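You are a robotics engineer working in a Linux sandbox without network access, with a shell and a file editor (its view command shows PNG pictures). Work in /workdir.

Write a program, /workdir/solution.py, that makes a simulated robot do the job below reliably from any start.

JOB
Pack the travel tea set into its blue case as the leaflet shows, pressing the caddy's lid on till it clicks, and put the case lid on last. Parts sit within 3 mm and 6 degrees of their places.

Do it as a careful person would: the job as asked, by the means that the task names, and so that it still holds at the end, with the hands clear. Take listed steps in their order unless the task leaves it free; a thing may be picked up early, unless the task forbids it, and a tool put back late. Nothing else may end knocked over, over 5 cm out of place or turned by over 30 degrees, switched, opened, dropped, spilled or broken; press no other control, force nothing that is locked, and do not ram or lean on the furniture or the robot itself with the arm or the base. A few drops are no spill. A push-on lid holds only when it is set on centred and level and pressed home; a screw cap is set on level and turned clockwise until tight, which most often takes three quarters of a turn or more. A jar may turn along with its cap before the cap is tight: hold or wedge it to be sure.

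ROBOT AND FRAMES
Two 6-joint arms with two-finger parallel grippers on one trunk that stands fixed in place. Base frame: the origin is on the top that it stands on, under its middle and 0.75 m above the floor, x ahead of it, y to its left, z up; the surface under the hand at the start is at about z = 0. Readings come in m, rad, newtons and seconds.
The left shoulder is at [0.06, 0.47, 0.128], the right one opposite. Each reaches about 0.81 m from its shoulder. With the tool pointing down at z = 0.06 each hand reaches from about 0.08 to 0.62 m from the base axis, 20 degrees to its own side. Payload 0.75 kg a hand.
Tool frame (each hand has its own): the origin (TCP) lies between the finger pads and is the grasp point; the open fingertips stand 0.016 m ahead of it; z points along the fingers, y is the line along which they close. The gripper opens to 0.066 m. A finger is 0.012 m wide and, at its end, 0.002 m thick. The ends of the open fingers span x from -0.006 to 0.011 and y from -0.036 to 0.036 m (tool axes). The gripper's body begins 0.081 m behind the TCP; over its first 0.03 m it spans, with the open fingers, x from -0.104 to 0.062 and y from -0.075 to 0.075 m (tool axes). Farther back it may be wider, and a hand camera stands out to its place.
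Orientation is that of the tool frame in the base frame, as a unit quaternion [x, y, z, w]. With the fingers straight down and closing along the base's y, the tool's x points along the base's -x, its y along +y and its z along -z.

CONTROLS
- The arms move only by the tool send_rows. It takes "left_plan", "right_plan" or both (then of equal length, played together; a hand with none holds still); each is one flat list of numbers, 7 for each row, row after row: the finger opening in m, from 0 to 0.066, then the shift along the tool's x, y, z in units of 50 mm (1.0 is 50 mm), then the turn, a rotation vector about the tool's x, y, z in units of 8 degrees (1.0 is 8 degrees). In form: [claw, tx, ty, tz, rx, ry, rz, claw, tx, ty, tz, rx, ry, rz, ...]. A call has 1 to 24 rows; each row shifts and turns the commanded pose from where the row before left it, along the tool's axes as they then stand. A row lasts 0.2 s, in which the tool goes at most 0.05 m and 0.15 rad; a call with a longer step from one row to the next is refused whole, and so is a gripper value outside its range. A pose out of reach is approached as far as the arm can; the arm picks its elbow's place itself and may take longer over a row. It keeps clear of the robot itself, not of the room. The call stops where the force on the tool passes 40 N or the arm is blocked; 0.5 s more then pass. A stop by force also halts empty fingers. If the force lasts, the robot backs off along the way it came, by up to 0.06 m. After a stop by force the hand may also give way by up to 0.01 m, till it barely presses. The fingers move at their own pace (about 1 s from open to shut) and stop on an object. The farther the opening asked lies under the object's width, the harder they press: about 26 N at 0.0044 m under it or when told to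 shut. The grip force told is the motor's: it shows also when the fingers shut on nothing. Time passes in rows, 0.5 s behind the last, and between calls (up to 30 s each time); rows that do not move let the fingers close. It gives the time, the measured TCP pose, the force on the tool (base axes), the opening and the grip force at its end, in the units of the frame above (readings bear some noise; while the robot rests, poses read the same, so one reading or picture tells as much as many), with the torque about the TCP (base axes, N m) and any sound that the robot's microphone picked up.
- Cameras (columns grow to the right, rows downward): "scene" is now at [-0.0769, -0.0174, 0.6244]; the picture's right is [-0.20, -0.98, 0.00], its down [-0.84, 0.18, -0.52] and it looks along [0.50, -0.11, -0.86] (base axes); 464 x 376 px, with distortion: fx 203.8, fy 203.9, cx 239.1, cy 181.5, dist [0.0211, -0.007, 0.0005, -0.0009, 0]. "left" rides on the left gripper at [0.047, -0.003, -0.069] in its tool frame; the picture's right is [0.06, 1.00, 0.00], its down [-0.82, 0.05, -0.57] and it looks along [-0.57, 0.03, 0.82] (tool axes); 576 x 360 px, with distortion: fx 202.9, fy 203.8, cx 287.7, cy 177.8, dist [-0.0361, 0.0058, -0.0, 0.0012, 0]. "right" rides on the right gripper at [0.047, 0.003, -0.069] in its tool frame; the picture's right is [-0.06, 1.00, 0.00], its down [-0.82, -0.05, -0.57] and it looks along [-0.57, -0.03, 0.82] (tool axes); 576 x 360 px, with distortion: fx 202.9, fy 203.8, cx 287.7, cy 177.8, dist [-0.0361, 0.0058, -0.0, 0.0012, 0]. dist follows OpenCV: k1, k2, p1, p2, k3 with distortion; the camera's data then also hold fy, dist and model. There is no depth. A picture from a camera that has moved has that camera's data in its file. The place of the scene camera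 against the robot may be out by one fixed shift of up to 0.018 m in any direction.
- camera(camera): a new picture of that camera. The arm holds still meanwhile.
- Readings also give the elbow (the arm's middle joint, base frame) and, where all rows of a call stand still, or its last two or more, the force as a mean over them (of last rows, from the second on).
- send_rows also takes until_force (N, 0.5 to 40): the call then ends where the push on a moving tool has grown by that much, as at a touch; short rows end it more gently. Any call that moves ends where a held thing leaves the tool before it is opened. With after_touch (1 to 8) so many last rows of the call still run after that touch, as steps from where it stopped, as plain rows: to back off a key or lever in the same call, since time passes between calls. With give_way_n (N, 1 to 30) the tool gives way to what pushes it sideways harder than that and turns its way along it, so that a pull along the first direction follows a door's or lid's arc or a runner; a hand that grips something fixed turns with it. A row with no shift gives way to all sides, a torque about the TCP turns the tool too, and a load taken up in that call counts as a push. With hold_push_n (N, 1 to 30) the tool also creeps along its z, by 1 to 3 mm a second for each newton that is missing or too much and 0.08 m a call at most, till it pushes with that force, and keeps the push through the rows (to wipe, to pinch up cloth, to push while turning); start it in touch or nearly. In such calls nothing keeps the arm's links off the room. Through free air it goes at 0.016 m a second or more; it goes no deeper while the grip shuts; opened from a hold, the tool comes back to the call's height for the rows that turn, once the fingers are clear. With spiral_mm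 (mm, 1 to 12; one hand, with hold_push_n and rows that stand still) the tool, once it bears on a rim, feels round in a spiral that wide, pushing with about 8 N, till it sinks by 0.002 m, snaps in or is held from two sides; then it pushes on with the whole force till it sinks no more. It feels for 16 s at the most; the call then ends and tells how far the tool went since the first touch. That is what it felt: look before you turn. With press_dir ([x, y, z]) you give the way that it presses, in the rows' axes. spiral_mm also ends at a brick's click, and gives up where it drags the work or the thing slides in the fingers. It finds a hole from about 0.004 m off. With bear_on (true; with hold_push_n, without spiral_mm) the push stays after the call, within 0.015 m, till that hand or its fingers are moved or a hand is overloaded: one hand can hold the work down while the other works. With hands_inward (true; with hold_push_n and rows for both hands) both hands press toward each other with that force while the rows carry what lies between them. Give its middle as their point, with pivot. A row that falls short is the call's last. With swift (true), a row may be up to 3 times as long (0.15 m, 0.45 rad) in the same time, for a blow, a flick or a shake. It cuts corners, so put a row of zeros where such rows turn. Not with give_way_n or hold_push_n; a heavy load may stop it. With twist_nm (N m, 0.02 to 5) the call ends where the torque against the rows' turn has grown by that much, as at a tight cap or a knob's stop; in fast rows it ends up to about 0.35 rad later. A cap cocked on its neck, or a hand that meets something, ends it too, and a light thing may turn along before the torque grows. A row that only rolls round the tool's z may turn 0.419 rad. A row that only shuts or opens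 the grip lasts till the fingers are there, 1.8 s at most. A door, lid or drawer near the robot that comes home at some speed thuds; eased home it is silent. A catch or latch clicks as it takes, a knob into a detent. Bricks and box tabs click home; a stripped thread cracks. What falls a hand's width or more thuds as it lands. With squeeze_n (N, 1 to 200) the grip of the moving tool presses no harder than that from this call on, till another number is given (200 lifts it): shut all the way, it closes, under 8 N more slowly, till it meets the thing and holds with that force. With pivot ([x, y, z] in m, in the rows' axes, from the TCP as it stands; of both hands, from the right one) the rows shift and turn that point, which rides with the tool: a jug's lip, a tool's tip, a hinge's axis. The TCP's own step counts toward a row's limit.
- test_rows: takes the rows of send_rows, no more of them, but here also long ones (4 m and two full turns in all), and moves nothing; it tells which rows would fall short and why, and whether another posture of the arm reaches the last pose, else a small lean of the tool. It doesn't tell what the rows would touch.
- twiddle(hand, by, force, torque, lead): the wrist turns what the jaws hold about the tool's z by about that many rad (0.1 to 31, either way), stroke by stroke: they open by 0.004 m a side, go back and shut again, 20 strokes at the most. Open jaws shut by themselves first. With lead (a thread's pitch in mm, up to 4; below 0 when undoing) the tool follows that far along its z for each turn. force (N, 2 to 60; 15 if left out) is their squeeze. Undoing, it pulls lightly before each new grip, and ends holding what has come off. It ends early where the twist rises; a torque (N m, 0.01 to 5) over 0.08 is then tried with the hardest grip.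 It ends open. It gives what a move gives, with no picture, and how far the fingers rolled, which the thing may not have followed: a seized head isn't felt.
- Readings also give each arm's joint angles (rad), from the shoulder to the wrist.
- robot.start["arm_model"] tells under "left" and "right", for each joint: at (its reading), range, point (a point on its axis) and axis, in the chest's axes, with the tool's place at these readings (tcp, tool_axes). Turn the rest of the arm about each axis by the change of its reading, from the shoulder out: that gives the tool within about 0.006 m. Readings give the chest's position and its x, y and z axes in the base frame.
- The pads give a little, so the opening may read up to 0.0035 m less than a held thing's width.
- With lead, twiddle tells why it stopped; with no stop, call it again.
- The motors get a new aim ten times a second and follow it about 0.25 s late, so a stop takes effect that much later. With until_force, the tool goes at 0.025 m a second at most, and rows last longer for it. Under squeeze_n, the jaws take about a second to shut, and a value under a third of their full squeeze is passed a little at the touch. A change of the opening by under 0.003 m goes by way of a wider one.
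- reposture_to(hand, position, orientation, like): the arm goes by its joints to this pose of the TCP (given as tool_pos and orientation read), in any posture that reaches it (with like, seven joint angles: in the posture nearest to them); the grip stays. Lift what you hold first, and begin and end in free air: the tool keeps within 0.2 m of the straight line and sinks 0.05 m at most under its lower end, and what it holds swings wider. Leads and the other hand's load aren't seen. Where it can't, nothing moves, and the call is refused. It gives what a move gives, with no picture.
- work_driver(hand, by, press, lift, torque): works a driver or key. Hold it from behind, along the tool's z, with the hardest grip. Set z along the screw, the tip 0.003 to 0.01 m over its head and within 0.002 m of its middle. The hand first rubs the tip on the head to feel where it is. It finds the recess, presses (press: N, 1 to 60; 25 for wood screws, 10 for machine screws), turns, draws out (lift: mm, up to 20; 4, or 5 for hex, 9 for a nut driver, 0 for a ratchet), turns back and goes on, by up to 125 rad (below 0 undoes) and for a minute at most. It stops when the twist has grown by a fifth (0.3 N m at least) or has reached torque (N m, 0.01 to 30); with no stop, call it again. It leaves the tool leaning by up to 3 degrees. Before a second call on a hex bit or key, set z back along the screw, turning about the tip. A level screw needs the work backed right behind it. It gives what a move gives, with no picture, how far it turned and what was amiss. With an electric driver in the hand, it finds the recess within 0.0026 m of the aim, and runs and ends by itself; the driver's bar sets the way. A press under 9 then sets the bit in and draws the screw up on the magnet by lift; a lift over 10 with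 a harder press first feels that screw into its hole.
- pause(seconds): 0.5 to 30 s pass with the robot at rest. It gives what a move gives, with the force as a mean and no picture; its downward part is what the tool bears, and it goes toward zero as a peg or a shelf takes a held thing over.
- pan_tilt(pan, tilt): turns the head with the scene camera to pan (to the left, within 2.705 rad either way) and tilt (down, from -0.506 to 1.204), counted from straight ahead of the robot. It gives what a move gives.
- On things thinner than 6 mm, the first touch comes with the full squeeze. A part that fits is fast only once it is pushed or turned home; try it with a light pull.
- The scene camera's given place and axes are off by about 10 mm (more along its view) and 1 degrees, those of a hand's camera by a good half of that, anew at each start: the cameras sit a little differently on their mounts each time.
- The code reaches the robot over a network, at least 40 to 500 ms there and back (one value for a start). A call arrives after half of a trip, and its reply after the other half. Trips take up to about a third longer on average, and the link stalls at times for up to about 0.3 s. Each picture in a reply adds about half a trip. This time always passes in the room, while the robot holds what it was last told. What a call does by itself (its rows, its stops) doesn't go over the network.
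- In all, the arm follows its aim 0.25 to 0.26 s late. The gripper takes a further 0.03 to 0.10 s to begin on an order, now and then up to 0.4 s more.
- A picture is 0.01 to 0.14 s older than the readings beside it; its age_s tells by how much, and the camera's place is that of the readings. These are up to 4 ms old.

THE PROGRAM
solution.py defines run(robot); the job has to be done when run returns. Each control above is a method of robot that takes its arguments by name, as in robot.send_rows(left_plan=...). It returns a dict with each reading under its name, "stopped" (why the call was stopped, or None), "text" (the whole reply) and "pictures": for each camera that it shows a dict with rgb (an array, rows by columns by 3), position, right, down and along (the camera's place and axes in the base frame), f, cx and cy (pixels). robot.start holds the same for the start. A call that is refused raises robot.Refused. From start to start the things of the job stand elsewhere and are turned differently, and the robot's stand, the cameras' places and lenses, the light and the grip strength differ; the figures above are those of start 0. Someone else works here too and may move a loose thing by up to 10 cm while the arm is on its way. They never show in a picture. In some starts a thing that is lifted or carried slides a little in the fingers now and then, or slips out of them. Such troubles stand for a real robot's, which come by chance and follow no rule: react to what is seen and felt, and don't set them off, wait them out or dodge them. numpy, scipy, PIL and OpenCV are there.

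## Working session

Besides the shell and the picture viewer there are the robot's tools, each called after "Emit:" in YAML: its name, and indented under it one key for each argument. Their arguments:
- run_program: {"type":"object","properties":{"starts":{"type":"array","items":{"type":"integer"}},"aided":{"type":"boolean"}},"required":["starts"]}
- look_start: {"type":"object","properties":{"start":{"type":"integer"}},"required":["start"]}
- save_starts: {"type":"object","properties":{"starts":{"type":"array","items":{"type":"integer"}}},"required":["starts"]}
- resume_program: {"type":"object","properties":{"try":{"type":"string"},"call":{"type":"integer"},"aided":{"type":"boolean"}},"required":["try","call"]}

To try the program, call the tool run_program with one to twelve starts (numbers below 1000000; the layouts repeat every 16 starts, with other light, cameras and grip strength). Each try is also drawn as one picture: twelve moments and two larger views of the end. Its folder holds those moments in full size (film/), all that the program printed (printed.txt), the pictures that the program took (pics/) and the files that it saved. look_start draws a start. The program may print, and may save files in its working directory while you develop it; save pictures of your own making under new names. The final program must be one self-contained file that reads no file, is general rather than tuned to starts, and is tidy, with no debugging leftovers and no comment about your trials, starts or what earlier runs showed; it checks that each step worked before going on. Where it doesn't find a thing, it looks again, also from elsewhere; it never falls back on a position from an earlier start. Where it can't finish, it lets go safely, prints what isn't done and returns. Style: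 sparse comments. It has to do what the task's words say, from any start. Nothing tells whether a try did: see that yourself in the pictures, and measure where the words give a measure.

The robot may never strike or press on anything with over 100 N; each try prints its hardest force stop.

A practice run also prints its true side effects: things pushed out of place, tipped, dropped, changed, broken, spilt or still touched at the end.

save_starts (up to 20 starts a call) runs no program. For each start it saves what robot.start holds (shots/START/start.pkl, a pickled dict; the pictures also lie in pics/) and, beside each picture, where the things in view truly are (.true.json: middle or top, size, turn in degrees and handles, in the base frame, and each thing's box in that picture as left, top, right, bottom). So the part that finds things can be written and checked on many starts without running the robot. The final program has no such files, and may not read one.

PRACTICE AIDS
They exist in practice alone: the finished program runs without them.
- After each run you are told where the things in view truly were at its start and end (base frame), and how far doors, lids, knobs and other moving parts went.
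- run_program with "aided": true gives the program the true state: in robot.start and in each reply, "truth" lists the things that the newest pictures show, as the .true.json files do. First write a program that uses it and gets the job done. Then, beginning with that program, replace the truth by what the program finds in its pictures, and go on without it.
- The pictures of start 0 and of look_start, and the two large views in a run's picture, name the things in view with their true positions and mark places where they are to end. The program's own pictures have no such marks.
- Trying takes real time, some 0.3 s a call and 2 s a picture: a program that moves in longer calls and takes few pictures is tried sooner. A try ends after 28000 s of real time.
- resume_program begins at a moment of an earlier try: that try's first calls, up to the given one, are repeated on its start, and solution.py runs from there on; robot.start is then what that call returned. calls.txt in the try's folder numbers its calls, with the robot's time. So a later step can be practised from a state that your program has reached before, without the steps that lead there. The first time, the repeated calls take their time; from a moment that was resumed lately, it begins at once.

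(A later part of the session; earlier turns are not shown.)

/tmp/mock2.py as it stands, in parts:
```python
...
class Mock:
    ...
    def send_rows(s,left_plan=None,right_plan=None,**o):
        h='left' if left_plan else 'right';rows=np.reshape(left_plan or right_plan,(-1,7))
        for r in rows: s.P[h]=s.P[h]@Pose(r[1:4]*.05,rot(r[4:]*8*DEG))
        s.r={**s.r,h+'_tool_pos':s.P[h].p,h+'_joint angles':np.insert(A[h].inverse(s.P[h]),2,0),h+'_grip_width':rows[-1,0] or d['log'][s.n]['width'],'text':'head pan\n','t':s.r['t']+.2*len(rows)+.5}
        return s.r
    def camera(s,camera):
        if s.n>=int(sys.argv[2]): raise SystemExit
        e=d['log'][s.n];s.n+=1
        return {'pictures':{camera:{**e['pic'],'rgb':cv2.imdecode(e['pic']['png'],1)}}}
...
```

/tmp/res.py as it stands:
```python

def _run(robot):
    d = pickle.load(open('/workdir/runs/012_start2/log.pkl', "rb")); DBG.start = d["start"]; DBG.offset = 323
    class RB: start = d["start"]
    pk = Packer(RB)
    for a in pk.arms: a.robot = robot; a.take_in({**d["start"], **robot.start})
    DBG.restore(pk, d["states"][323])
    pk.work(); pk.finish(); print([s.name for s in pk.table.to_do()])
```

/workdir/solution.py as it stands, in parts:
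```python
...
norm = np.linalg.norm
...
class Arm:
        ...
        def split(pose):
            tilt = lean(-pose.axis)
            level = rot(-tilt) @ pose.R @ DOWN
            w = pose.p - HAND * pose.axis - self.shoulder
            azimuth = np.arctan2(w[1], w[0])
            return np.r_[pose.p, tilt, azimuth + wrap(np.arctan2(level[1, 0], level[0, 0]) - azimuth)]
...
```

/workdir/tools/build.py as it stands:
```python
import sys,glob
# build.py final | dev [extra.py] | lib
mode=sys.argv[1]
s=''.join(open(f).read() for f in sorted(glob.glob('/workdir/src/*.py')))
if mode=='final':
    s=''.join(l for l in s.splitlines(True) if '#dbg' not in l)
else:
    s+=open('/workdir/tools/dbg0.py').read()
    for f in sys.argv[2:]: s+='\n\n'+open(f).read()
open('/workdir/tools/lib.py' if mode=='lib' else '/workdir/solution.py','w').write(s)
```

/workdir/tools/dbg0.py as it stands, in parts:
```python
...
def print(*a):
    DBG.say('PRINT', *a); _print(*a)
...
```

```bash
cd /workdir && cat tools/vun.py && python3 tools/vun.py 028
```

```text
# vun.py prefix: for unaided runs, measures the packed parts against the case in the program's last pictures before the lid; sheet in v/a.png
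import sys,json,re;sys.path.insert(0,'/workdir/tools')
from off import *
from multiprocessing import Pool
class FA:
    beige=np.array([0.04,-0.21])
    def true_tool(s,q): return q
    def true_mount(s): return Pose()
    def finger_mask(s,v):
        m=np.zeros(v.rgb.shape[:2],bool);m[235:,:]=True;return m
def view(f):
    p=json.load(open(f[:-3]+'json'));p['rgb']=cv2.imread(f)[...,::-1].copy()
    return View(p,FA(),Arm.given_pose(p))
def nominal():
    P=Case.POCKETS;F=Case.FLOOR
    at=lambda s,k,dz=0,yaw=0:Thing(s,upright(*P[k,:2],F+dz*MM,yaw))
    return [at(TEAPOT,0,0,-np.pi/2),at(STRAINER,0,20),at(TEAPOT_LID,0,60),*[at(CUP,k) for k in(2,3,4,5)],at(CADDY,1,0,np.pi),at(CADDY_LID,1,52)]
def one(r):
    N=nominal();G=Group([Thing(CASE,Pose()),*N]);best=[]
    for f in sorted(glob.glob(r+'/pics/*_[lr]*.png'))[::-1][:32]:
        j=json.load(open(f[:-3]+'json'));c=np.array(j['position'])
        if c[2]<0.17 or c[2]>0.3 or norm(c[:2]-[0.35,-0.04])>0.2: continue
        v=view(f);cand=[]
        for y in(-0.09,-0.04,0.01):
            t=Thing(G,upright(0.35,y,CASE_TOP));off=grid(0.025,3*MM)
            m=edge_match(t,[v],[],off)+0.3*colour_match(t,[v],[],off);cand.append((m.max(),t.at(t.pose.shifted(off[m.argmax()]))))
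        t=fit(leaders(cand,1)[0],[v],[],(0.02,0.02,0.02,0.07,0.07,0.1),(8,6,4,3,2,1.5,1.5),play=0.01)
        gold=colour_match(pieces([t])[-1],[v],pieces([t])[:-1])[0]
        if t.score>0.3: best.append((t.score+gold,f,v,t))
    if not best: return r,None,None
    _,f,v,t=max(best,key=lambda b:b[0]);W=pieces([t])
    case=fit(W[0],[v],W[1:],(2*MM,2*MM,2*MM,.02,.02,.02),(3,2,1.5,1.5),play=0.01);v.pose=case.pose.inv()@v.pose;out=[]
    for p in N:
        oth=[Thing(CASE,Pose())]+[o for o in N if o is not p]
        s=measure([p],v,oth,(3*MM,3*MM,1.5*MM,0.01,0.01,0.1))
        if p.shape is STRAINER: continue
        d=(s.pose(2*p.shape.middle)-p.pose(2*p.shape.middle))*1000;txt='%s(%.1f,%.1f,%.1f'%(p.shape.name.replace('teapot','pot').replace(' ',''),*d)
        if p.shape in(TEAPOT,CADDY):
            o=oriented(s,[v],oth);txt+=' y%.0f~%.0f'%(wrap(o.pose.yaw-p.pose.yaw)/DEG,o.doubt/DEG)
        out.append(txt+(' s%.2f)'%s.score if s.score<0.25 else ')'))
    im=np.clip(v.rgb*(130/np.percentile(v.rgb[:200],70)),0,255).astype(np.uint8)
    c=v.project(np.array([0,0,0.02]));im=cv2.getRectSubPix(im,(270,240),(float(c[0]),float(c[1])))
    return r,os.path.basename(f)+' '+' '.join(out),cv2.resize(im[::-1,::-1],None,fx=1.5,fy=1.5,interpolation=cv2.INTER_CUBIC)
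if __name__=='__main__':
    R=Pool(2).map(one,sorted(sum([glob.glob('/workdir/runs/'+p+'*') for p in sys.argv[1:]],[])))
    for r,t,_ in R: print(r.split('/')[-1],t)
    R=[x for x in R if x[1]];sheet([x[2] for x in R],4,labels=[x[0].split('/')[-1] for x in R])
028_start1065 None
028_start1066 483_right.png pot(1.9,0.3,-0.0 y-25~180 s0.25) potlid(-0.1,0.4,-0.8) cup(-0.0,1.2,-0.2) cup(-0.4,-0.1,-0.6) cup(1.1,0.4,-2.5) cup(-0.2,0.6,-0.8) caddy(-1.7,-0.3,-0.1 y-63~179) caddylid(-0.0,0.9,0.8)
028_start1067 404_right.png pot(-0.1,0.2,-0.3 y-157~178) potlid(-0.6,1.0,-0.1) cup(-0.8,-1.2,-2.0) cup(-0.9,0.8,-1.2) cup(-1.1,0.5,-4.2) cup(0.4,0.1,0.5 s0.22) caddy(1.5,1.2,0.0 y-63~179) caddylid(-2.1,0.9,-2.6)
028_start1068 420_right.png pot(0.6,-1.3,-0.2 y1~120) potlid(1.2,1.5,-0.7) cup(1.6,0.6,-1.6) cup(0.1,0.5,-1.0) cup(0.3,-1.4,-2.2) cup(-0.0,-0.2,-0.8) caddy(-1.3,-0.4,-0.1 y-63~179) caddylid(1.0,1.2,-0.8)
028_start1069 417_right.png pot(0.1,-0.2,-0.0 y-2~104 s0.22) potlid(1.5,1.0,-0.3) cup(1.0,-0.1,-0.0) cup(0.9,-0.2,-0.9) cup(0.5,-0.6,-2.2) cup(0.2,-0.1,-0.3) caddy(-0.9,-0.7,-0.6 y-63~179) caddylid(0.5,0.1,0.2)
028_start1070 443_right.png pot(1.4,0.5,0.1 y1~180) potlid(2.9,0.4,-1.3) cup(0.6,1.4,-1.1) cup(0.2,-0.4,-0.9) cup(1.3,0.4,-2.0) cup(0.3,0.1,-0.6) caddy(-1.0,-0.6,-0.2 y-63~179) caddylid(-0.3,0.0,0.6)
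028_start1071 419_right.png pot(1.4,-0.6,-0.2 y-23~180) potlid(1.7,1.6,-1.2) cup(1.8,0.9,-1.4) cup(0.6,0.7,-0.8) cup(1.0,-0.7,-2.1) cup(0.8,-0.0,-0.5) caddy(3.0,-0.4,0.3 y-63~179) caddylid(0.0,0.3,0.4)
028_start1072 424_right.png pot(1.6,0.1,0.1 y-28~180) potlid(1.3,0.2,-1.5) cup(0.7,0.7,-1.0) cup(0.9,-0.4,-0.7) cup(1.1,1.1,-1.0) cup(0.5,0.1,-0.5) caddy(-0.7,-1.3,-1.0 y-63~179) caddylid(0.9,-0.5,-0.5)
```

View /workdir/v/a.png

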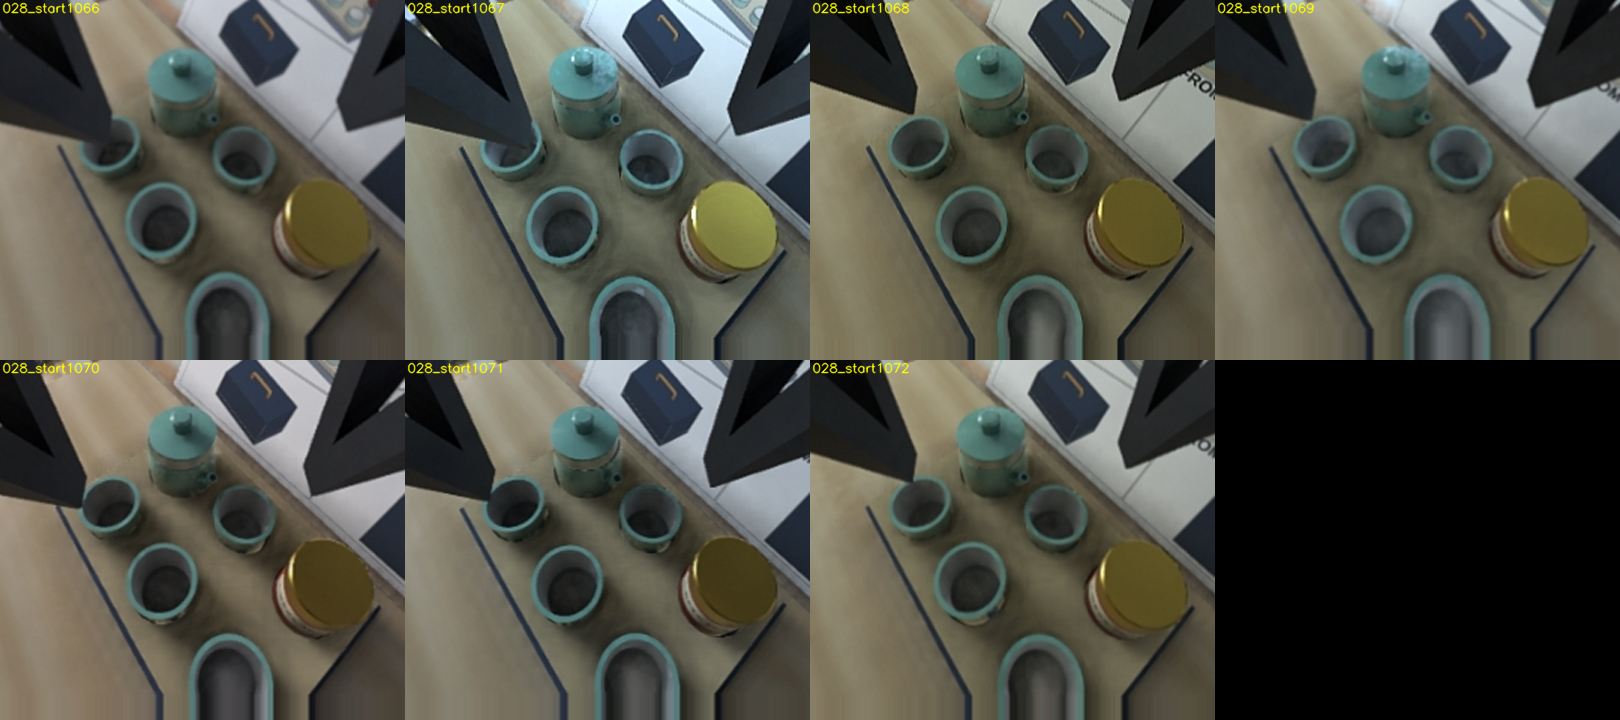

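```bash
cd /workdir && tail -22 runs/028_start1065/calls.txt | cut -c1-220; ls runs/028_start1065; cat tools/resume.py | head -30
```

```text
526 701.9 s camera
527 702.2 s camera
528 703.6 s send_rows
529 704.5 s send_rows
530 705.4 s send_rows
531 706.3 s send_rows
532 707.4 s send_rows
533 708.4 s send_rows
534 709.5 s send_rows
535 710.6 s send_rows
536 711.7 s send_rows
537 712.6 s send_rows
538 713.6 s send_rows
539 714.6 s send_rows
540 715.9 s send_rows
541 717.4 s send_rows
542 718.7 s send_rows
543 718.9 s camera
544 722.6 s send_rows
545 725.3 s send_rows
546 727.1 s send_rows
547 729.0 s send_rows
calls.txt
film
film.png
pics
printed.txt
solution.py
# resume.py run call [extra.py]: dev build that goes on from a checkpoint
import sys,glob,subprocess
r=glob.glob('/workdir/runs/*'+sys.argv[1])[-1];n=int(sys.argv[2])
open('/tmp/res.py','w').write(f'''
def _run(robot):
    d = pickle.load(open({r+"/log.pkl"!r}, "rb")); DBG.start = d["start"]; DBG.offset = {n}
    class RB: start = d["start"]
    pk = Packer(RB)
    for a in pk.arms: a.robot = robot; a.take_in({{**d["start"], **robot.start}})
    DBG.restore(pk, d["states"][{n}])
    pk.work(); pk.finish(); print([s.name for s in pk.table.to_do()])
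''')
subprocess.run(['python3','/workdir/tools/build.py','dev','/tmp/res.py']+sys.argv[3:])
```

Emit:
run_program:
  starts: [1073,1074,1075,1076,1077,1078,1079,1080]

```text
start 1073: the program ran to its end; ended at 557 s after 437 calls; force stops 0; side effects: none; picture: runs/029_start1073/film.png
truly, at the start (base frame, m): green tea cup middle [0.189, 0.195, 0.029], turned 176.0 degrees; green tea cup middle [0.374, 0.282, 0.02], turned -14.0 degrees; green tea cup middle [0.139, 0.119, 0.025], turned -170.0 degrees; green tea cup middle [0.166, 0.028, 0.029], turned -165.0 degrees; green travel teapot middle [0.385, 0.198, 0.037], turned -90.0 degrees; steel tea strainer middle [0.385, 0.125, 0.033], turned -90.0 degrees; green teapot lid middle [0.306, 0.119, 0.023], turned 10.0 degrees; red tea caddy middle [0.224, -0.143, 0.04], turned 120.0 degrees; blue case lid middle [0.285, -0.322, 0.069], turned 67.0 degrees; gold caddy lid middle [0.129, -0.105, 0.008], turned -40.0 degrees; tea set case middle [0.35, -0.04, 0.023], turned -90.0 degrees; tea set work board middle [0.3, -0.07, 0.005], turned -90.0 degrees; tea set leaflet middle [0.552, -0.06, 0.133], turned -90.0 degrees; wooden bead middle [0.243, 0.28, 0.021], turned 10.0 degrees; wooden bead middle [0.251, 0.293, 0.021], turned 135.0 degrees; wooden bead middle [0.229, 0.287, 0.021], turned -14.0 degrees
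truly, at the end (base frame, m): blue case lid middle [0.35, -0.04, 0.087], turned 90.0 degrees; case lid middle [0.234, 0.331, 0.029], turned to -0.0 degrees (shut 0.0, open 170.0); bead case middle [0.234, 0.331, 0.021], turned -117.0 degrees; upper notebook cover middle [0.287, 0.363, 0.014], turned to -0.0 degrees (shut 0.0, open 178.0); notebook middle [0.287, 0.363, 0.01], turned -72.0 degrees; lower notebook cover middle [0.285, 0.361, 0.007], turned to -0.0 degrees (shut 0.0, open 178.0); notebook middle [0.285, 0.361, 0.003], turned -73.0 degrees; scribble pad middle [0.245, -0.5, 0.004], turned -98.0 degrees; tissue roll middle [0.409, 0.482, 0.05], turned -82.0 degrees; marker cap middle [0.484, 0.414, 0.06], turned -168.0 degrees; blue jumbo whiteboard marker middle [0.489, 0.366, 0.043], turned -168.0 degrees; plastic spatula middle [0.479, 0.357, 0.033], turned -149.0 degrees; marker cap middle [0.479, 0.351, 0.017], turned -87.0 degrees; blue pocket whiteboard marker middle [0.505, 0.378, 0.039], turned -160.0 degrees; black pocket whiteboard marker middle [0.511, 0.39, 0.016], turned -89.0 degrees; plastic bowl middle [0.517, 0.375, 0.035], turned -90.0 degrees
truly, parts that move: case lid turns from 0 (shut) to 170 (open) degrees: -0 at the start, -0 to -0 on the way, -0 at the end; upper notebook cover turns from 0 (shut) to 178 (open) degrees: -0 at the start, -0 to -0 on the way, -0 at the end; lower notebook cover turns from 0 (shut) to 178 (open) degrees: -0 at the start, -0 to -0 on the way, -0 at the end
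the cup is not where it was
The tea set is packed.

start 1074: the program ran to its end; ended at 731 s after 478 calls; force stops 0; side effects: none; picture: runs/029_start1074/film.png
truly, at the start (base frame, m): green tea cup middle [0.164, 0.033, 0.029], turned 93.0 degrees; green tea cup middle [0.145, -0.218, 0.026], turned -97.0 degrees; green tea cup middle [0.165, -0.127, 0.029], turned -168.0 degrees; green tea cup middle [0.3, 0.125, 0.029], turned -90.0 degrees; green travel teapot middle [0.385, 0.216, 0.037], turned -176.0 degrees; steel tea strainer middle [0.385, 0.125, 0.033], turned -90.0 degrees; green teapot lid middle [0.216, 0.175, 0.023], turned 135.0 degrees; red tea caddy middle [0.227, 0.062, 0.04], turned 105.0 degrees; blue case lid middle [0.3, -0.28, 0.069], turned 0.0 degrees; gold caddy lid middle [0.105, 0.153, 0.008], turned 119.0 degrees; tea set case middle [0.35, -0.04, 0.023], turned -90.0 degrees; tea set work board middle [0.3, -0.07, 0.005], turned -90.0 degrees; wooden bead middle [0.243, 0.28, 0.021], turned 10.0 degrees; wooden bead middle [0.251, 0.293, 0.021], turned 135.0 degrees; wooden bead middle [0.229, 0.287, 0.021], turned -14.0 degrees; wooden bead middle [0.257, 0.307, 0.021], turned -100.0 degrees
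truly, at the end (base frame, m): blue case lid middle [0.351, -0.04, 0.087], turned 90.0 degrees; case lid middle [0.234, 0.331, 0.029], turned to -0.0 degrees (shut 0.0, open 170.0); bead case middle [0.234, 0.331, 0.021], turned -117.0 degrees; upper notebook cover middle [0.287, 0.363, 0.014], turned to -0.0 degrees (shut 0.0, open 178.0); notebook middle [0.287, 0.363, 0.01], turned -72.0 degrees; lower notebook cover middle [0.286, 0.361, 0.007], turned to -0.0 degrees (shut 0.0, open 178.0); notebook middle [0.286, 0.361, 0.003], turned -73.0 degrees; scribble pad middle [0.245, -0.5, 0.004], turned -98.0 degrees; tissue roll middle [0.409, 0.482, 0.05], turned -82.0 degrees; marker cap middle [0.484, 0.414, 0.06], turned -168.0 degrees; marker cap middle [0.5, 0.42, 0.05], turned -160.0 degrees; blue jumbo whiteboard marker middle [0.489, 0.366, 0.043], turned -168.0 degrees; plastic spatula middle [0.479, 0.357, 0.033], turned -149.0 degrees; marker cap middle [0.479, 0.351, 0.017], turned -87.0 degrees; marker cap middle [0.481, 0.37, 0.013], turned -89.0 degrees; blue pocket whiteboard marker middle [0.505, 0.378, 0.039], turned -160.0 degrees
truly, parts that move: case lid turns from 0 (shut) to 170 (open) degrees: -0 at the start, -0 to -0 on the way, -0 at the end; upper notebook cover turns from 0 (shut) to 178 (open) degrees: -0 at the start, -0 to -0 on the way, -0 at the end; lower notebook cover turns from 0 (shut) to 178 (open) degrees: -0 at the start, -0 to -0 on the way, -0 at the end
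The tea set is packed.

start 1075: the program ran to its end; ended at 600 s after 474 calls; force stops 0; side effects: none; picture: runs/029_start1075/film.png
truly, at the start (base frame, m): green tea cup middle [0.259, 0.193, 0.029], turned 104.0 degrees; green tea cup middle [0.204, 0.101, 0.029], turned -104.0 degrees; green tea cup middle [0.14, -0.031, 0.025], turned -14.0 degrees; green tea cup middle [0.345, 0.335, 0.02], turned -63.0 degrees; green travel teapot middle [0.422, 0.208, 0.037], turned -14.0 degrees; steel tea strainer middle [0.385, 0.125, 0.033], turned -90.0 degrees; green teapot lid middle [0.137, 0.213, 0.018], turned -52.0 degrees; red tea caddy middle [0.312, 0.125, 0.04], turned -2.0 degrees; blue case lid middle [0.212, -0.301, 0.069], turned -16.0 degrees; gold caddy lid middle [0.22, 0.031, 0.017], turned -70.0 degrees; tea set case middle [0.35, -0.04, 0.023], turned -90.0 degrees; tea set work board middle [0.3, -0.07, 0.005], turned -90.0 degrees; tea set leaflet middle [0.552, -0.06, 0.133], turned -90.0 degrees; wooden bead middle [0.238, 0.324, 0.021], turned 16.0 degrees; wooden bead middle [0.245, 0.338, 0.021], turned 141.0 degrees; wooden bead middle [0.223, 0.33, 0.021], turned -7.0 degrees
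truly, at the end (base frame, m): blue case lid middle [0.35, -0.04, 0.087], turned -90.0 degrees; case lid middle [0.224, 0.374, 0.029], turned to -0.0 degrees (shut 0.0, open 170.0); bead case middle [0.224, 0.374, 0.021], turned -111.0 degrees; upper notebook cover middle [0.273, 0.412, 0.014], turned to -0.0 degrees (shut 0.0, open 178.0); notebook middle [0.273, 0.412, 0.01], turned -66.0 degrees; lower notebook cover middle [0.271, 0.41, 0.007], turned to -0.0 degrees (shut 0.0, open 178.0); notebook middle [0.271, 0.41, 0.003], turned -67.0 degrees; scribble pad middle [0.245, -0.5, 0.004], turned -98.0 degrees; tissue roll middle [0.409, 0.482, 0.05], turned -82.0 degrees; marker cap middle [0.484, 0.414, 0.06], turned -168.0 degrees; blue jumbo whiteboard marker middle [0.489, 0.366, 0.043], turned -168.0 degrees; plastic spatula middle [0.479, 0.357, 0.033], turned -149.0 degrees; blue pocket whiteboard marker middle [0.505, 0.378, 0.039], turned -160.0 degrees; plastic bowl middle [0.517, 0.375, 0.035], turned -90.0 degrees; blue slim whiteboard marker middle [0.521, 0.364, 0.031], turned -165.0 degrees; blue pocket whiteboard marker middle [0.532, 0.37, 0.04], turned -16.0 degrees
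truly, parts that move: case lid turns from 0 (shut) to 170 (open) degrees: -0 at the start, -0 to -0 on the way, -0 at the end; upper notebook cover turns from 0 (shut) to 178 (open) degrees: -0 at the start, -0 to -0 on the way, -0 at the end; lower notebook cover turns from 0 (shut) to 178 (open) degrees: -0 at the start, -0 to -0 on the way, -0 at the end
the teapot is not where it was
The tea set is packed.

start 1076: the program ran to its end; ended at 727 s after 502 calls; force stops 0; side effects: none; picture: runs/029_start1076/film.png
truly, at the start (base frame, m): green tea cup middle [0.315, 0.119, 0.029], turned 88.0 degrees; green tea cup middle [0.215, 0.125, 0.029], turned -90.0 degrees; green tea cup middle [0.223, 0.024, 0.029], turned 83.0 degrees; green tea cup middle [0.278, 0.182, 0.029], turned -16.0 degrees; green travel teapot middle [0.398, 0.239, 0.037], turned 2.0 degrees; steel tea strainer middle [0.378, 0.157, 0.033], turned 176.0 degrees; green teapot lid middle [0.138, 0.155, 0.018], turned -72.0 degrees; red tea caddy middle [0.202, -0.108, 0.04], turned -74.0 degrees; blue case lid middle [0.256, -0.358, 0.069], turned 121.0 degrees; gold caddy lid middle [0.083, -0.092, 0.008], turned -88.0 degrees; tea set case middle [0.35, -0.04, 0.023], turned -90.0 degrees; tea set work board middle [0.3, -0.07, 0.005], turned -90.0 degrees; wooden bead middle [0.243, 0.28, 0.021], turned 10.0 degrees; wooden bead middle [0.251, 0.293, 0.021], turned 135.0 degrees; wooden bead middle [0.229, 0.287, 0.021], turned -14.0 degrees; wooden bead middle [0.257, 0.307, 0.021], turned -100.0 degrees
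truly, at the end (base frame, m): blue case lid middle [0.351, -0.041, 0.087], turned -90.0 degrees; case lid middle [0.234, 0.331, 0.029], turned to -0.0 degrees (shut 0.0, open 170.0); wooden bead middle [0.214, 0.328, 0.021], turned -175.0 degrees; bead case middle [0.234, 0.331, 0.021], turned -117.0 degrees; wooden bead middle [0.195, 0.321, 0.021], turned 35.0 degrees; upper notebook cover middle [0.287, 0.363, 0.014], turned to -0.0 degrees (shut 0.0, open 178.0); notebook middle [0.287, 0.363, 0.01], turned -72.0 degrees; lower notebook cover middle [0.286, 0.361, 0.007], turned to -0.0 degrees (shut 0.0, open 178.0); notebook middle [0.286, 0.361, 0.003], turned -73.0 degrees; scribble pad middle [0.245, -0.5, 0.004], turned -98.0 degrees; tissue roll middle [0.409, 0.482, 0.05], turned -82.0 degrees; marker cap middle [0.484, 0.414, 0.06], turned -168.0 degrees; blue jumbo whiteboard marker middle [0.489, 0.366, 0.043], turned -168.0 degrees; plastic spatula middle [0.479, 0.357, 0.033], turned -149.0 degrees; marker cap middle [0.479, 0.351, 0.017], turned -87.0 degrees; marker cap middle [0.481, 0.37, 0.013], turned -89.0 degrees
truly, parts that move: case lid turns from 0 (shut) to 170 (open) degrees: -0 at the start, -0 to -0 on the way, -0 at the end; upper notebook cover turns from 0 (shut) to 178 (open) degrees: -0 at the start, -0 to -0 on the way, -0 at the end; lower notebook cover turns from 0 (shut) to 178 (open) degrees: -0 at the start, -0 to -0 on the way, -0 at the end
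the strainer slipped out of the fingers
the teapot lid does not sit right
The tea set is packed.

start 1077: the program ran to its end; ended at 541 s after 440 calls; force stops 0; side effects: none; picture: runs/029_start1077/film.png
truly, at the start (base frame, m): green tea cup middle [0.269, 0.261, 0.029], turned -95.0 degrees; green tea cup middle [0.268, 0.188, 0.029], turned 159.0 degrees; green tea cup middle [0.166, 0.119, 0.029], turned -135.0 degrees; green tea cup middle [0.136, 0.255, 0.024], turned 44.0 degrees; green travel teapot middle [0.385, 0.248, 0.037], turned -90.0 degrees; steel tea strainer middle [0.385, 0.175, 0.033], turned -90.0 degrees; green teapot lid middle [0.141, 0.035, 0.019], turned -123.0 degrees; red tea caddy middle [0.407, -0.191, 0.04], turned -128.0 degrees; blue case lid middle [0.214, -0.191, 0.069], turned 0.0 degrees; gold caddy lid middle [0.125, -0.06, 0.008], turned -166.0 degrees; tea set case middle [0.35, 0.01, 0.023], turned -90.0 degrees; tea set work board middle [0.3, -0.02, 0.005], turned -90.0 degrees; wooden bead middle [0.243, 0.33, 0.021], turned 10.0 degrees; wooden bead middle [0.251, 0.343, 0.021], turned 135.0 degrees; wooden bead middle [0.257, 0.357, 0.021], turned -100.0 degrees; wooden bead middle [0.229, 0.337, 0.021], turned -14.0 degrees
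truly, at the end (base frame, m): blue case lid middle [0.351, 0.01, 0.087], turned 90.0 degrees; case lid middle [0.234, 0.381, 0.029], turned to -0.0 degrees (shut 0.0, open 170.0); bead case middle [0.234, 0.381, 0.021], turned -117.0 degrees; upper notebook cover middle [0.287, 0.413, 0.014], turned to -0.0 degrees (shut 0.0, open 178.0); notebook middle [0.287, 0.413, 0.01], turned -72.0 degrees; lower notebook cover middle [0.286, 0.411, 0.007], turned to -0.0 degrees (shut 0.0, open 178.0); notebook middle [0.286, 0.411, 0.003], turned -73.0 degrees; scribble pad middle [0.245, -0.45, 0.004], turned -98.0 degrees; tissue roll middle [0.409, 0.532, 0.05], turned -82.0 degrees; marker cap middle [0.484, 0.464, 0.06], turned -168.0 degrees; plastic spatula middle [0.479, 0.407, 0.033], turned -149.0 degrees; blue jumbo whiteboard marker middle [0.489, 0.416, 0.043], turned -168.0 degrees; marker cap middle [0.479, 0.401, 0.017], turned -87.0 degrees; marker cap middle [0.5, 0.47, 0.05], turned -160.0 degrees; marker cap middle [0.481, 0.42, 0.013], turned -89.0 degrees; blue pocket whiteboard marker middle [0.505, 0.428, 0.039], turned -160.0 degrees
truly, parts that move: case lid turns from 0 (shut) to 170 (open) degrees: -0 at the start, -0 to -0 on the way, -0 at the end; upper notebook cover turns from 0 (shut) to 178 (open) degrees: -0 at the start, -0 to -0 on the way, -0 at the end; lower notebook cover turns from 0 (shut) to 178 (open) degrees: -0 at the start, -0 to -0 on the way, -0 at the end
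The tea set is packed.

start 1078: the program ran to its end; ended at 615 s after 482 calls; force stops 0; side effects: none; picture: runs/029_start1078/film.png
truly, at the start (base frame, m): green tea cup middle [0.223, -0.003, 0.029], turned 151.0 degrees; green tea cup middle [0.17, 0.075, 0.029], turned 130.0 degrees; green tea cup middle [0.065, -0.079, 0.02], turned 175.0 degrees; green tea cup middle [0.267, 0.076, 0.029], turned -20.0 degrees; green travel teapot middle [0.385, 0.148, 0.037], turned -90.0 degrees; steel tea strainer middle [0.307, 0.163, 0.033], turned -142.0 degrees; green teapot lid middle [0.056, 0.146, 0.014], turned 70.0 degrees; red tea caddy middle [0.132, -0.053, 0.035], turned -159.0 degrees; blue case lid middle [0.314, -0.414, 0.069], turned 60.0 degrees; gold caddy lid middle [0.235, -0.186, 0.017], turned 2.0 degrees; tea set case middle [0.35, -0.09, 0.023], turned -90.0 degrees; tea set work board middle [0.3, -0.12, 0.005], turned -90.0 degrees; wooden bead middle [0.243, 0.23, 0.021], turned 10.0 degrees; wooden bead middle [0.251, 0.243, 0.021], turned 135.0 degrees; wooden bead middle [0.229, 0.237, 0.021], turned -14.0 degrees; wooden bead middle [0.238, 0.25, 0.021], turned 109.0 degrees
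truly, at the end (base frame, m): blue case lid middle [0.35, -0.09, 0.087], turned 90.0 degrees; case lid middle [0.234, 0.281, 0.029], turned to -0.0 degrees (shut 0.0, open 170.0); wooden bead middle [0.2, 0.285, 0.021], turned 160.0 degrees; upper notebook cover middle [0.287, 0.313, 0.014], turned to -0.0 degrees (shut 0.0, open 178.0); wooden bead middle [0.214, 0.278, 0.021], turned -175.0 degrees; bead case middle [0.234, 0.281, 0.021], turned -117.0 degrees; notebook middle [0.287, 0.313, 0.01], turned -72.0 degrees; lower notebook cover middle [0.286, 0.311, 0.007], turned to -0.0 degrees (shut 0.0, open 178.0); wooden bead middle [0.242, 0.264, 0.021], turned -125.0 degrees; wooden bead middle [0.209, 0.264, 0.021], turned 60.0 degrees; wooden bead middle [0.223, 0.257, 0.021], turned 85.0 degrees; notebook middle [0.286, 0.311, 0.003], turned -73.0 degrees; tissue roll middle [0.409, 0.432, 0.05], turned -82.0 degrees; wooden bead middle [0.257, 0.257, 0.021], turned -100.0 degrees; wooden bead middle [0.186, 0.258, 0.021], turned -90.0 degrees; wooden bead middle [0.2, 0.251, 0.021], turned -65.0 degrees
truly, parts that move: case lid turns from 0 (shut) to 170 (open) degrees: -0 at the start, -0 to -0 on the way, -0 at the end; upper notebook cover turns from 0 (shut) to 178 (open) degrees: -0 at the start, -0 to -0 on the way, -0 at the end; lower notebook cover turns from 0 (shut) to 178 (open) degrees: -0 at the start, -0 to -0 on the way, -0 at the end
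The tea set is packed.

start 1079: the program ran to its end; ended at 570 s after 446 calls; force stops 0; side effects: none; picture: runs/029_start1079/film.png
truly, at the start (base frame, m): green tea cup middle [0.284, 0.2, 0.029], turned -142.0 degrees; green tea cup middle [0.134, -0.175, 0.024], turned 118.0 degrees; green tea cup middle [0.214, 0.101, 0.029], turned 13.0 degrees; green tea cup middle [0.11, 0.225, 0.02], turned 144.0 degrees; green travel teapot middle [0.4, 0.212, 0.037], turned 57.0 degrees; steel tea strainer middle [0.375, 0.114, 0.033], turned -99.0 degrees; green teapot lid middle [0.142, -0.003, 0.019], turned -160.0 degrees; red tea caddy middle [0.233, -0.091, 0.04], turned -61.0 degrees; blue case lid middle [0.312, -0.311, 0.069], turned -36.0 degrees; gold caddy lid middle [0.132, 0.142, 0.008], turned 91.0 degrees; tea set case middle [0.35, -0.04, 0.023], turned -90.0 degrees; tea set work board middle [0.3, -0.07, 0.005], turned -90.0 degrees; wooden bead middle [0.251, 0.293, 0.021], turned 135.0 degrees; wooden bead middle [0.257, 0.307, 0.021], turned -100.0 degrees; tea set leaflet middle [0.552, -0.06, 0.133], turned -90.0 degrees; case lid middle [0.234, 0.331, 0.029], turned to -0.0 degrees (shut 0.0, open 170.0)
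truly, at the end (base frame, m): blue case lid middle [0.35, -0.041, 0.087], turned -90.0 degrees; case lid middle [0.234, 0.331, 0.029], turned to -0.0 degrees (shut 0.0, open 170.0); bead case middle [0.234, 0.331, 0.021], turned -117.0 degrees; upper notebook cover middle [0.287, 0.363, 0.014], turned to -0.0 degrees (shut 0.0, open 178.0); notebook middle [0.287, 0.363, 0.01], turned -72.0 degrees; lower notebook cover middle [0.285, 0.361, 0.007], turned to -0.0 degrees (shut 0.0, open 178.0); notebook middle [0.285, 0.361, 0.003], turned -73.0 degrees; scribble pad middle [0.245, -0.5, 0.004], turned -98.0 degrees; tissue roll middle [0.409, 0.482, 0.05], turned -82.0 degrees; marker cap middle [0.484, 0.414, 0.06], turned -168.0 degrees; marker cap middle [0.5, 0.42, 0.05], turned -160.0 degrees; blue jumbo whiteboard marker middle [0.489, 0.366, 0.043], turned -168.0 degrees; plastic spatula middle [0.479, 0.357, 0.033], turned -149.0 degrees; marker cap middle [0.479, 0.351, 0.017], turned -87.0 degrees; marker cap middle [0.481, 0.37, 0.013], turned -89.0 degrees; blue pocket whiteboard marker middle [0.505, 0.378, 0.039], turned -160.0 degrees
truly, parts that move: case lid turns from 0 (shut) to 170 (open) degrees: -0 at the start, -0 to -0 on the way, -0 at the end; upper notebook cover turns from 0 (shut) to 178 (open) degrees: -0 at the start, -0 to -0 on the way, -0 at the end; lower notebook cover turns from 0 (shut) to 178 (open) degrees: -0 at the start, -0 to -0 on the way, -0 at the end
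the fingers met something on the way to the caddy lid
The tea set is packed.

start 1080: the program ran to its end; ended at 766 s after 488 calls; force stops 0; side effects: none; picture: runs/029_start1080/film.png
truly, at the start (base frame, m): green tea cup middle [0.346, 0.329, 0.02], turned -34.0 degrees; green tea cup middle [0.144, 0.055, 0.026], turned -12.0 degrees; green tea cup middle [0.215, 0.095, 0.029], turned -90.0 degrees; green tea cup middle [0.14, -0.045, 0.025], turned -117.0 degrees; green travel teapot middle [0.385, 0.248, 0.037], turned -90.0 degrees; steel tea strainer middle [0.385, 0.175, 0.033], turned -90.0 degrees; green teapot lid middle [0.281, 0.184, 0.023], turned -154.0 degrees; red tea caddy middle [0.103, 0.197, 0.022], turned -98.0 degrees; blue case lid middle [0.298, -0.269, 0.069], turned 112.0 degrees; gold caddy lid middle [0.223, 0.013, 0.017], turned 115.0 degrees; marker cap middle [0.484, 0.464, 0.06], turned -168.0 degrees; blue jumbo whiteboard marker middle [0.489, 0.416, 0.043], turned -168.0 degrees; tea set case middle [0.35, 0.01, 0.023], turned -90.0 degrees; marker cap middle [0.5, 0.47, 0.05], turned -160.0 degrees; tissue roll middle [0.409, 0.532, 0.05], turned -82.0 degrees; plastic spatula middle [0.479, 0.407, 0.033], turned -149.0 degrees
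truly, at the end (base frame, m): blue case lid middle [0.349, 0.011, 0.087], turned 89.0 degrees; case lid middle [0.234, 0.381, 0.029], turned to -0.0 degrees (shut 0.0, open 170.0); bead case middle [0.234, 0.381, 0.021], turned -117.0 degrees; upper notebook cover middle [0.287, 0.413, 0.014], turned to -0.0 degrees (shut 0.0, open 178.0); notebook middle [0.287, 0.413, 0.01], turned -72.0 degrees; lower notebook cover middle [0.286, 0.411, 0.007], turned to -0.0 degrees (shut 0.0, open 178.0); scribble pad middle [0.245, -0.45, 0.004], turned -98.0 degrees; notebook middle [0.286, 0.411, 0.003], turned -73.0 degrees; tissue roll middle [0.409, 0.532, 0.05], turned -82.0 degrees; marker cap middle [0.484, 0.464, 0.06], turned -168.0 degrees; plastic spatula middle [0.479, 0.407, 0.033], turned -149.0 degrees; blue jumbo whiteboard marker middle [0.489, 0.416, 0.043], turned -168.0 degrees; marker cap middle [0.479, 0.401, 0.017], turned -87.0 degrees; marker cap middle [0.5, 0.47, 0.05], turned -160.0 degrees; marker cap middle [0.481, 0.42, 0.013], turned -89.0 degrees; blue pocket whiteboard marker middle [0.505, 0.428, 0.039], turned -160.0 degrees
truly, parts that move: case lid turns from 0 (shut) to 170 (open) degrees: -0 at the start, -0 to -0 on the way, -0 at the end; upper notebook cover turns from 0 (shut) to 178 (open) degrees: -0 at the start, -0 to -0 on the way, -0 at the end; lower notebook cover turns from 0 (shut) to 178 (open) degrees: -0 at the start, -0 to -0 on the way, -0 at the end
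The tea set is packed.
```

```bash
cd /workdir && md5sum solution.py && cat > tools/hook_check.py <<'E'


_job = run
def run(robot):
    if "arm_model" in robot.start and robot.start.get("t", 0) < 1:
        return _job(robot)
    s = robot.pause(seconds=0.5)
    hand = min(("left", "right"), key=lambda h: s[h + "_grip_width"]); other = "left" if hand == "right" else "right"
    R = Rotation.from_quat(s[hand + "_orientation"]).as_matrix()
    seen = {}
    def rows(v, n): return {hand + "_plan": [float(x) for x in [0, *(R.T @ np.array(v) / n / 0.05), 0, 0, 0] * n]}
    def note(r):
        for t in r.get("truth") or []:
            if t["name"] in SL or t["name"] == "tea set case": seen[t["name"], tuple(np.round(np.array(t["centre"][:2]) / 0.035)) if "cup" in t["name"] else 0] = t
    SL = {'green travel teapot': [(31.2, 66.3 - 6.5, 45)], 'steel tea strainer': [(31.2, 66.3, 61)], 'green teapot lid': [(31.2, 66.3, 91)], 'red tea caddy': [(35.1, -70.1, 48)], 'gold caddy lid': [(35.1, -70.1, 77)], 'green tea cup': [(36.1, -4.9, 37), (-37.1, 66.3, 37), (-37.1, -2.9, 37), (-37.1, -70.1, 37)]}
    robot.send_rows(**rows((0, 0, 0.135), 20))
    note(robot.camera(camera=other)); note(robot.camera(camera="scene"))
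    robot.send_rows(**rows((-0.06, -0.22 if hand == "right" else 0.22, 0.01), 12))
    note(robot.camera(camera=other)); note(robot.camera(camera="scene"))
    case, out = seen["tea set case", 0], {}
    for (name, _), t in seen.items():
        if name in SL:
            p = (np.array(t["centre"]) - [*case["centre"][:2], 0]) * 1000
            k = min(range(len(SL[name])), key=lambda k: norm(p - SL[name][k]))
            out[name, k] = "%s(%.0f,%.0f,%.0f%s%s)" % ("".join(w[:3] for w in name.split()[1:]), *(p - SL[name][k]), " tilt%d" % t["tilt"] if t["tilt"] else "", " y%d" % t["yaw"] if name[-3:] in ("pot", "ddy") else "")
    print("width %.3f" % s[hand + "_grip_width"], "case", case["yaw"], len(out), "parts", *[v for _, v in sorted(out.items())])
E
cat src_028/solution_final.py.txt tools/hook_check.py > solution.py
for d in runs/028* runs/029*; do c=$(grep camera $d/calls.txt | tail -1 | cut -d' ' -f1); echo $d $((c-4)) $(awk -v c=$c '$1>=c-5 && $1<c {printf "%s ", $2}' $d/calls.txt); done
```

```text
309d40cbc019e026ed29ca05e4707819  solution.py
runs/028_start1065 539 713.6 714.6 715.9 717.4 718.7
runs/028_start1066 487 863.9 865.1 867.6 869.4 871.2
runs/028_start1067 425 536.1 536.9 538.0 539.4 540.7
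runs/028_start1068 437 622.7 623.6 625.0 626.5 627.9
runs/028_start1069 431 523.4 524.2 525.4 526.7 528.0
runs/028_start1070 453 664.6 665.6 667.0 668.5 669.6
runs/028_start1071 450 698.3 712.6 714.0 715.7 716.7
runs/028_start1072 441 547.7 548.5 550.5 552.1 553.4
runs/029_start1073 429 544.8 545.5 546.7 548.1 548.9
runs/029_start1074 470 715.6 716.6 718.2 719.8 721.4
runs/029_start1075 466 586.3 587.1 588.8 590.2 591.5
runs/029_start1076 494 711.3 712.2 714.3 715.9 717.3
runs/029_start1077 432 528.8 529.6 530.7 532.1 532.9
runs/029_start1078 474 601.7 602.5 603.6 605.1 606.4
runs/029_start1079 438 556.1 557.1 558.3 559.8 561.0
runs/029_start1080 480 749.6 750.7 752.5 754.1 755.6
```

Emit:
resume_program:
  try: "029_start1076"
  call: 494
  aided: true

```text
start 1076: the program ran to its end; ended at 723 s after 7 calls; force stops 0; side effects: tea case lid is still touched; picture: runs/030_start1076/film.png
truly, at the start (base frame, m): green tea cup middle [0.315, 0.119, 0.029], turned 88.0 degrees; green tea cup middle [0.215, 0.125, 0.029], turned -90.0 degrees; green tea cup middle [0.223, 0.024, 0.029], turned 83.0 degrees; green tea cup middle [0.278, 0.182, 0.029], turned -16.0 degrees; green travel teapot middle [0.398, 0.239, 0.037], turned 2.0 degrees; steel tea strainer middle [0.378, 0.157, 0.033], turned 176.0 degrees; green teapot lid middle [0.138, 0.155, 0.018], turned -72.0 degrees; red tea caddy middle [0.202, -0.108, 0.04], turned -74.0 degrees; blue case lid middle [0.256, -0.358, 0.069], turned 121.0 degrees; gold caddy lid middle [0.083, -0.092, 0.008], turned -88.0 degrees; tea set case middle [0.35, -0.04, 0.023], turned -90.0 degrees; tea set work board middle [0.3, -0.07, 0.005], turned -90.0 degrees; wooden bead middle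 [0.243, 0.28, 0.021], turned 10.0 degrees; wooden bead middle [0.251, 0.293, 0.021], turned 135.0 degrees; wooden bead middle [0.229, 0.287, 0.021], turned -14.0 degrees; wooden bead middle [0.257, 0.307, 0.021], turned -100.0 degrees
truly, at the end (base frame, m): green tea cup middle [0.312, -0.044, 0.037], turned 88.0 degrees; green tea cup middle [0.313, -0.11, 0.037], turned -91.0 degrees; green tea cup middle [0.387, -0.046, 0.037], turned 82.0 degrees; green tea cup middle [0.314, 0.024, 0.037], turned -1.0 degrees; green travel teapot middle [0.382, 0.017, 0.045], turned -90.0 degrees; steel tea strainer middle [0.382, 0.023, 0.061], turned -93.0 degrees; green teapot lid middle [0.383, 0.023, 0.091], turned -35.0 degrees; red tea caddy middle [0.385, -0.111, 0.048], turned -86.0 degrees; blue case lid middle [0.292, -0.26, 0.227], turned -91.0 degrees; gold caddy lid middle [0.385, -0.111, 0.077], turned 95.0 degrees; tea set work board middle [0.3, -0.07, 0.005], turned -90.0 degrees; tea set case middle [0.35, -0.041, 0.023], turned -90.0 degrees; case lid middle [0.234, 0.331, 0.029], turned to -0.0 degrees (shut 0.0, open 170.0); bead case middle [0.234, 0.331, 0.021], turned -117.0 degrees; upper notebook cover middle [0.287, 0.363, 0.014], turned to -0.0 degrees (shut 0.0, open 178.0); notebook middle [0.287, 0.363, 0.01], turned -72.0 degrees
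truly, parts that move: case lid turns from 0 (shut) to 170 (open) degrees: -0 at the start, -0 to -0 on the way, -0 at the end; upper notebook cover turns from 0 (shut) to 178 (open) degrees: -0 at the start, -0 to -0 on the way, -0 at the end
width 0.008 case -90.0 9 parts cadlid(-0,0,0) teacup(1,-0,0) teacup(1,-1,0) teacup(-1,-0,0) teacup(0,1,0) tealid(2,-2,0) tratea(1,-2,0 y-90) teacad(-0,0,0 y-86) teastr(1,-2,0)
```

Emit:
resume_program:
  try: "029_start1080"
  call: 480
  aided: true

```text
start 1080: the program ran to its end; ended at 762 s after 7 calls; force stops 0; side effects: tea case lid is still touched; picture: runs/031_start1080/film.png
truly, at the start (base frame, m): green tea cup middle [0.346, 0.329, 0.02], turned -34.0 degrees; green tea cup middle [0.144, 0.055, 0.026], turned -12.0 degrees; green tea cup middle [0.215, 0.095, 0.029], turned -90.0 degrees; green tea cup middle [0.14, -0.045, 0.025], turned -117.0 degrees; green travel teapot middle [0.385, 0.248, 0.037], turned -90.0 degrees; steel tea strainer middle [0.385, 0.175, 0.033], turned -90.0 degrees; green teapot lid middle [0.281, 0.184, 0.023], turned -154.0 degrees; red tea caddy middle [0.103, 0.197, 0.022], turned -98.0 degrees; blue case lid middle [0.298, -0.269, 0.069], turned 112.0 degrees; gold caddy lid middle [0.223, 0.013, 0.017], turned 115.0 degrees; marker cap middle [0.484, 0.464, 0.06], turned -168.0 degrees; blue jumbo whiteboard marker middle [0.489, 0.416, 0.043], turned -168.0 degrees; tea set case middle [0.35, 0.01, 0.023], turned -90.0 degrees; marker cap middle [0.5, 0.47, 0.05], turned -160.0 degrees; tissue roll middle [0.409, 0.532, 0.05], turned -82.0 degrees; plastic spatula middle [0.479, 0.407, 0.033], turned -149.0 degrees
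truly, at the end (base frame, m): green tea cup middle [0.312, 0.076, 0.037], turned -34.0 degrees; green tea cup middle [0.385, 0.005, 0.037], turned 108.0 degrees; green tea cup middle [0.312, 0.007, 0.037], turned -91.0 degrees; green tea cup middle [0.31, -0.06, 0.037], turned -104.0 degrees; green travel teapot middle [0.38, 0.07, 0.045], turned -90.0 degrees; steel tea strainer middle [0.38, 0.077, 0.061], turned -180.0 degrees; green teapot lid middle [0.38, 0.077, 0.091], turned 116.0 degrees; red tea caddy middle [0.383, -0.059, 0.048], turned -90.0 degrees; blue case lid middle [0.291, -0.209, 0.226], turned 89.0 degrees; gold caddy lid middle [0.383, -0.059, 0.077], turned -66.0 degrees; tea set case middle [0.349, 0.01, 0.023], turned -90.0 degrees; tea set work board middle [0.3, -0.02, 0.005], turned -90.0 degrees; case lid middle [0.234, 0.381, 0.029], turned to -0.0 degrees (shut 0.0, open 170.0); upper notebook cover middle [0.287, 0.413, 0.014], turned to -0.0 degrees (shut 0.0, open 178.0); scribble pad middle [0.245, -0.45, 0.004], turned -98.0 degrees; tea set leaflet middle [0.552, -0.01, 0.133], turned -90.0 degrees
truly, parts that move: case lid turns from 0 (shut) to 170 (open) degrees: -0 at the start, -0 to -0 on the way, -0 at the end; upper notebook cover turns from 0 (shut) to 178 (open) degrees: -0 at the start, -0 to -0 on the way, -0 at the end; lower notebook cover turns from 0 (shut) to 178 (open) degrees: -0 at the start, -0 to -0 on the way, -0 at the end
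width 0.009 case -90.0 9 parts cadlid(-1,1,0) teacup(-0,-0,0) teacup(0,-0,0) teacup(0,-0,0) teacup(-2,0,0) tealid(-0,1,0) tratea(-0,0,0 y-90) teacad(-1,1,0 y-90) teastr(-0,1,0)
```

Emit:
resume_program:
  try: "029_start1079"
  call: 438
  aided: true

```text
start 1079: the program ran to its end; ended at 566 s after 7 calls; force stops 0; side effects: tea case lid is still touched; picture: runs/032_start1079/film.png
truly, at the start (base frame, m): green tea cup middle [0.284, 0.2, 0.029], turned -142.0 degrees; green tea cup middle [0.134, -0.175, 0.024], turned 118.0 degrees; green tea cup middle [0.214, 0.101, 0.029], turned 13.0 degrees; green tea cup middle [0.11, 0.225, 0.02], turned 144.0 degrees; green travel teapot middle [0.4, 0.212, 0.037], turned 57.0 degrees; steel tea strainer middle [0.375, 0.114, 0.033], turned -99.0 degrees; green teapot lid middle [0.142, -0.003, 0.019], turned -160.0 degrees; red tea caddy middle [0.233, -0.091, 0.04], turned -61.0 degrees; blue case lid middle [0.312, -0.311, 0.069], turned -36.0 degrees; gold caddy lid middle [0.132, 0.142, 0.008], turned 91.0 degrees; tea set case middle [0.35, -0.04, 0.023], turned -90.0 degrees; tea set work board middle [0.3, -0.07, 0.005], turned -90.0 degrees; wooden bead middle [0.251, 0.293, 0.021], turned 135.0 degrees; wooden bead middle [0.257, 0.307, 0.021], turned -100.0 degrees; tea set leaflet middle [0.552, -0.06, 0.133], turned -90.0 degrees; case lid middle [0.234, 0.331, 0.029], turned to -0.0 degrees (shut 0.0, open 170.0)
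truly, at the end (base frame, m): green tea cup middle [0.311, 0.024, 0.037], turned -142.0 degrees; green tea cup middle [0.385, -0.046, 0.037], turned 118.0 degrees; green tea cup middle [0.313, -0.112, 0.037], turned 29.0 degrees; green tea cup middle [0.313, -0.046, 0.037], turned 146.0 degrees; green travel teapot middle [0.38, 0.017, 0.045], turned -89.0 degrees; steel tea strainer middle [0.38, 0.024, 0.061], turned 171.0 degrees; green teapot lid middle [0.38, 0.024, 0.091], turned -86.0 degrees; red tea caddy middle [0.385, -0.111, 0.048], turned -91.0 degrees; blue case lid middle [0.292, -0.259, 0.227], turned -90.0 degrees; gold caddy lid middle [0.385, -0.111, 0.077], turned -149.0 degrees; tea set case middle [0.349, -0.042, 0.023], turned -90.0 degrees; tea set work board middle [0.3, -0.07, 0.005], turned -90.0 degrees; case lid middle [0.234, 0.331, 0.029], turned to -0.0 degrees (shut 0.0, open 170.0); bead case middle [0.234, 0.331, 0.021], turned -117.0 degrees; upper notebook cover middle [0.287, 0.363, 0.014], turned to -0.0 degrees (shut 0.0, open 178.0); notebook middle [0.287, 0.363, 0.01], turned -72.0 degrees
truly, parts that move: case lid turns from 0 (shut) to 170 (open) degrees: -0 at the start, -0 to -0 on the way, -0 at the end; upper notebook cover turns from 0 (shut) to 178 (open) degrees: -0 at the start, -0 to -0 on the way, -0 at the end; lower notebook cover turns from 0 (shut) to 178 (open) degrees: -0 at the start, -0 to -0 on the way, -0 at the end
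width 0.009 case -90.0 9 parts cadlid(1,1,0) teacup(-0,1,0) teacup(-1,-0,0) teacup(1,-1,0) teacup(1,0,0) tealid(-0,-0,0) tratea(-0,-1,0 y-89) teacad(1,1,0 y-91) teastr(-0,-0,0)
```

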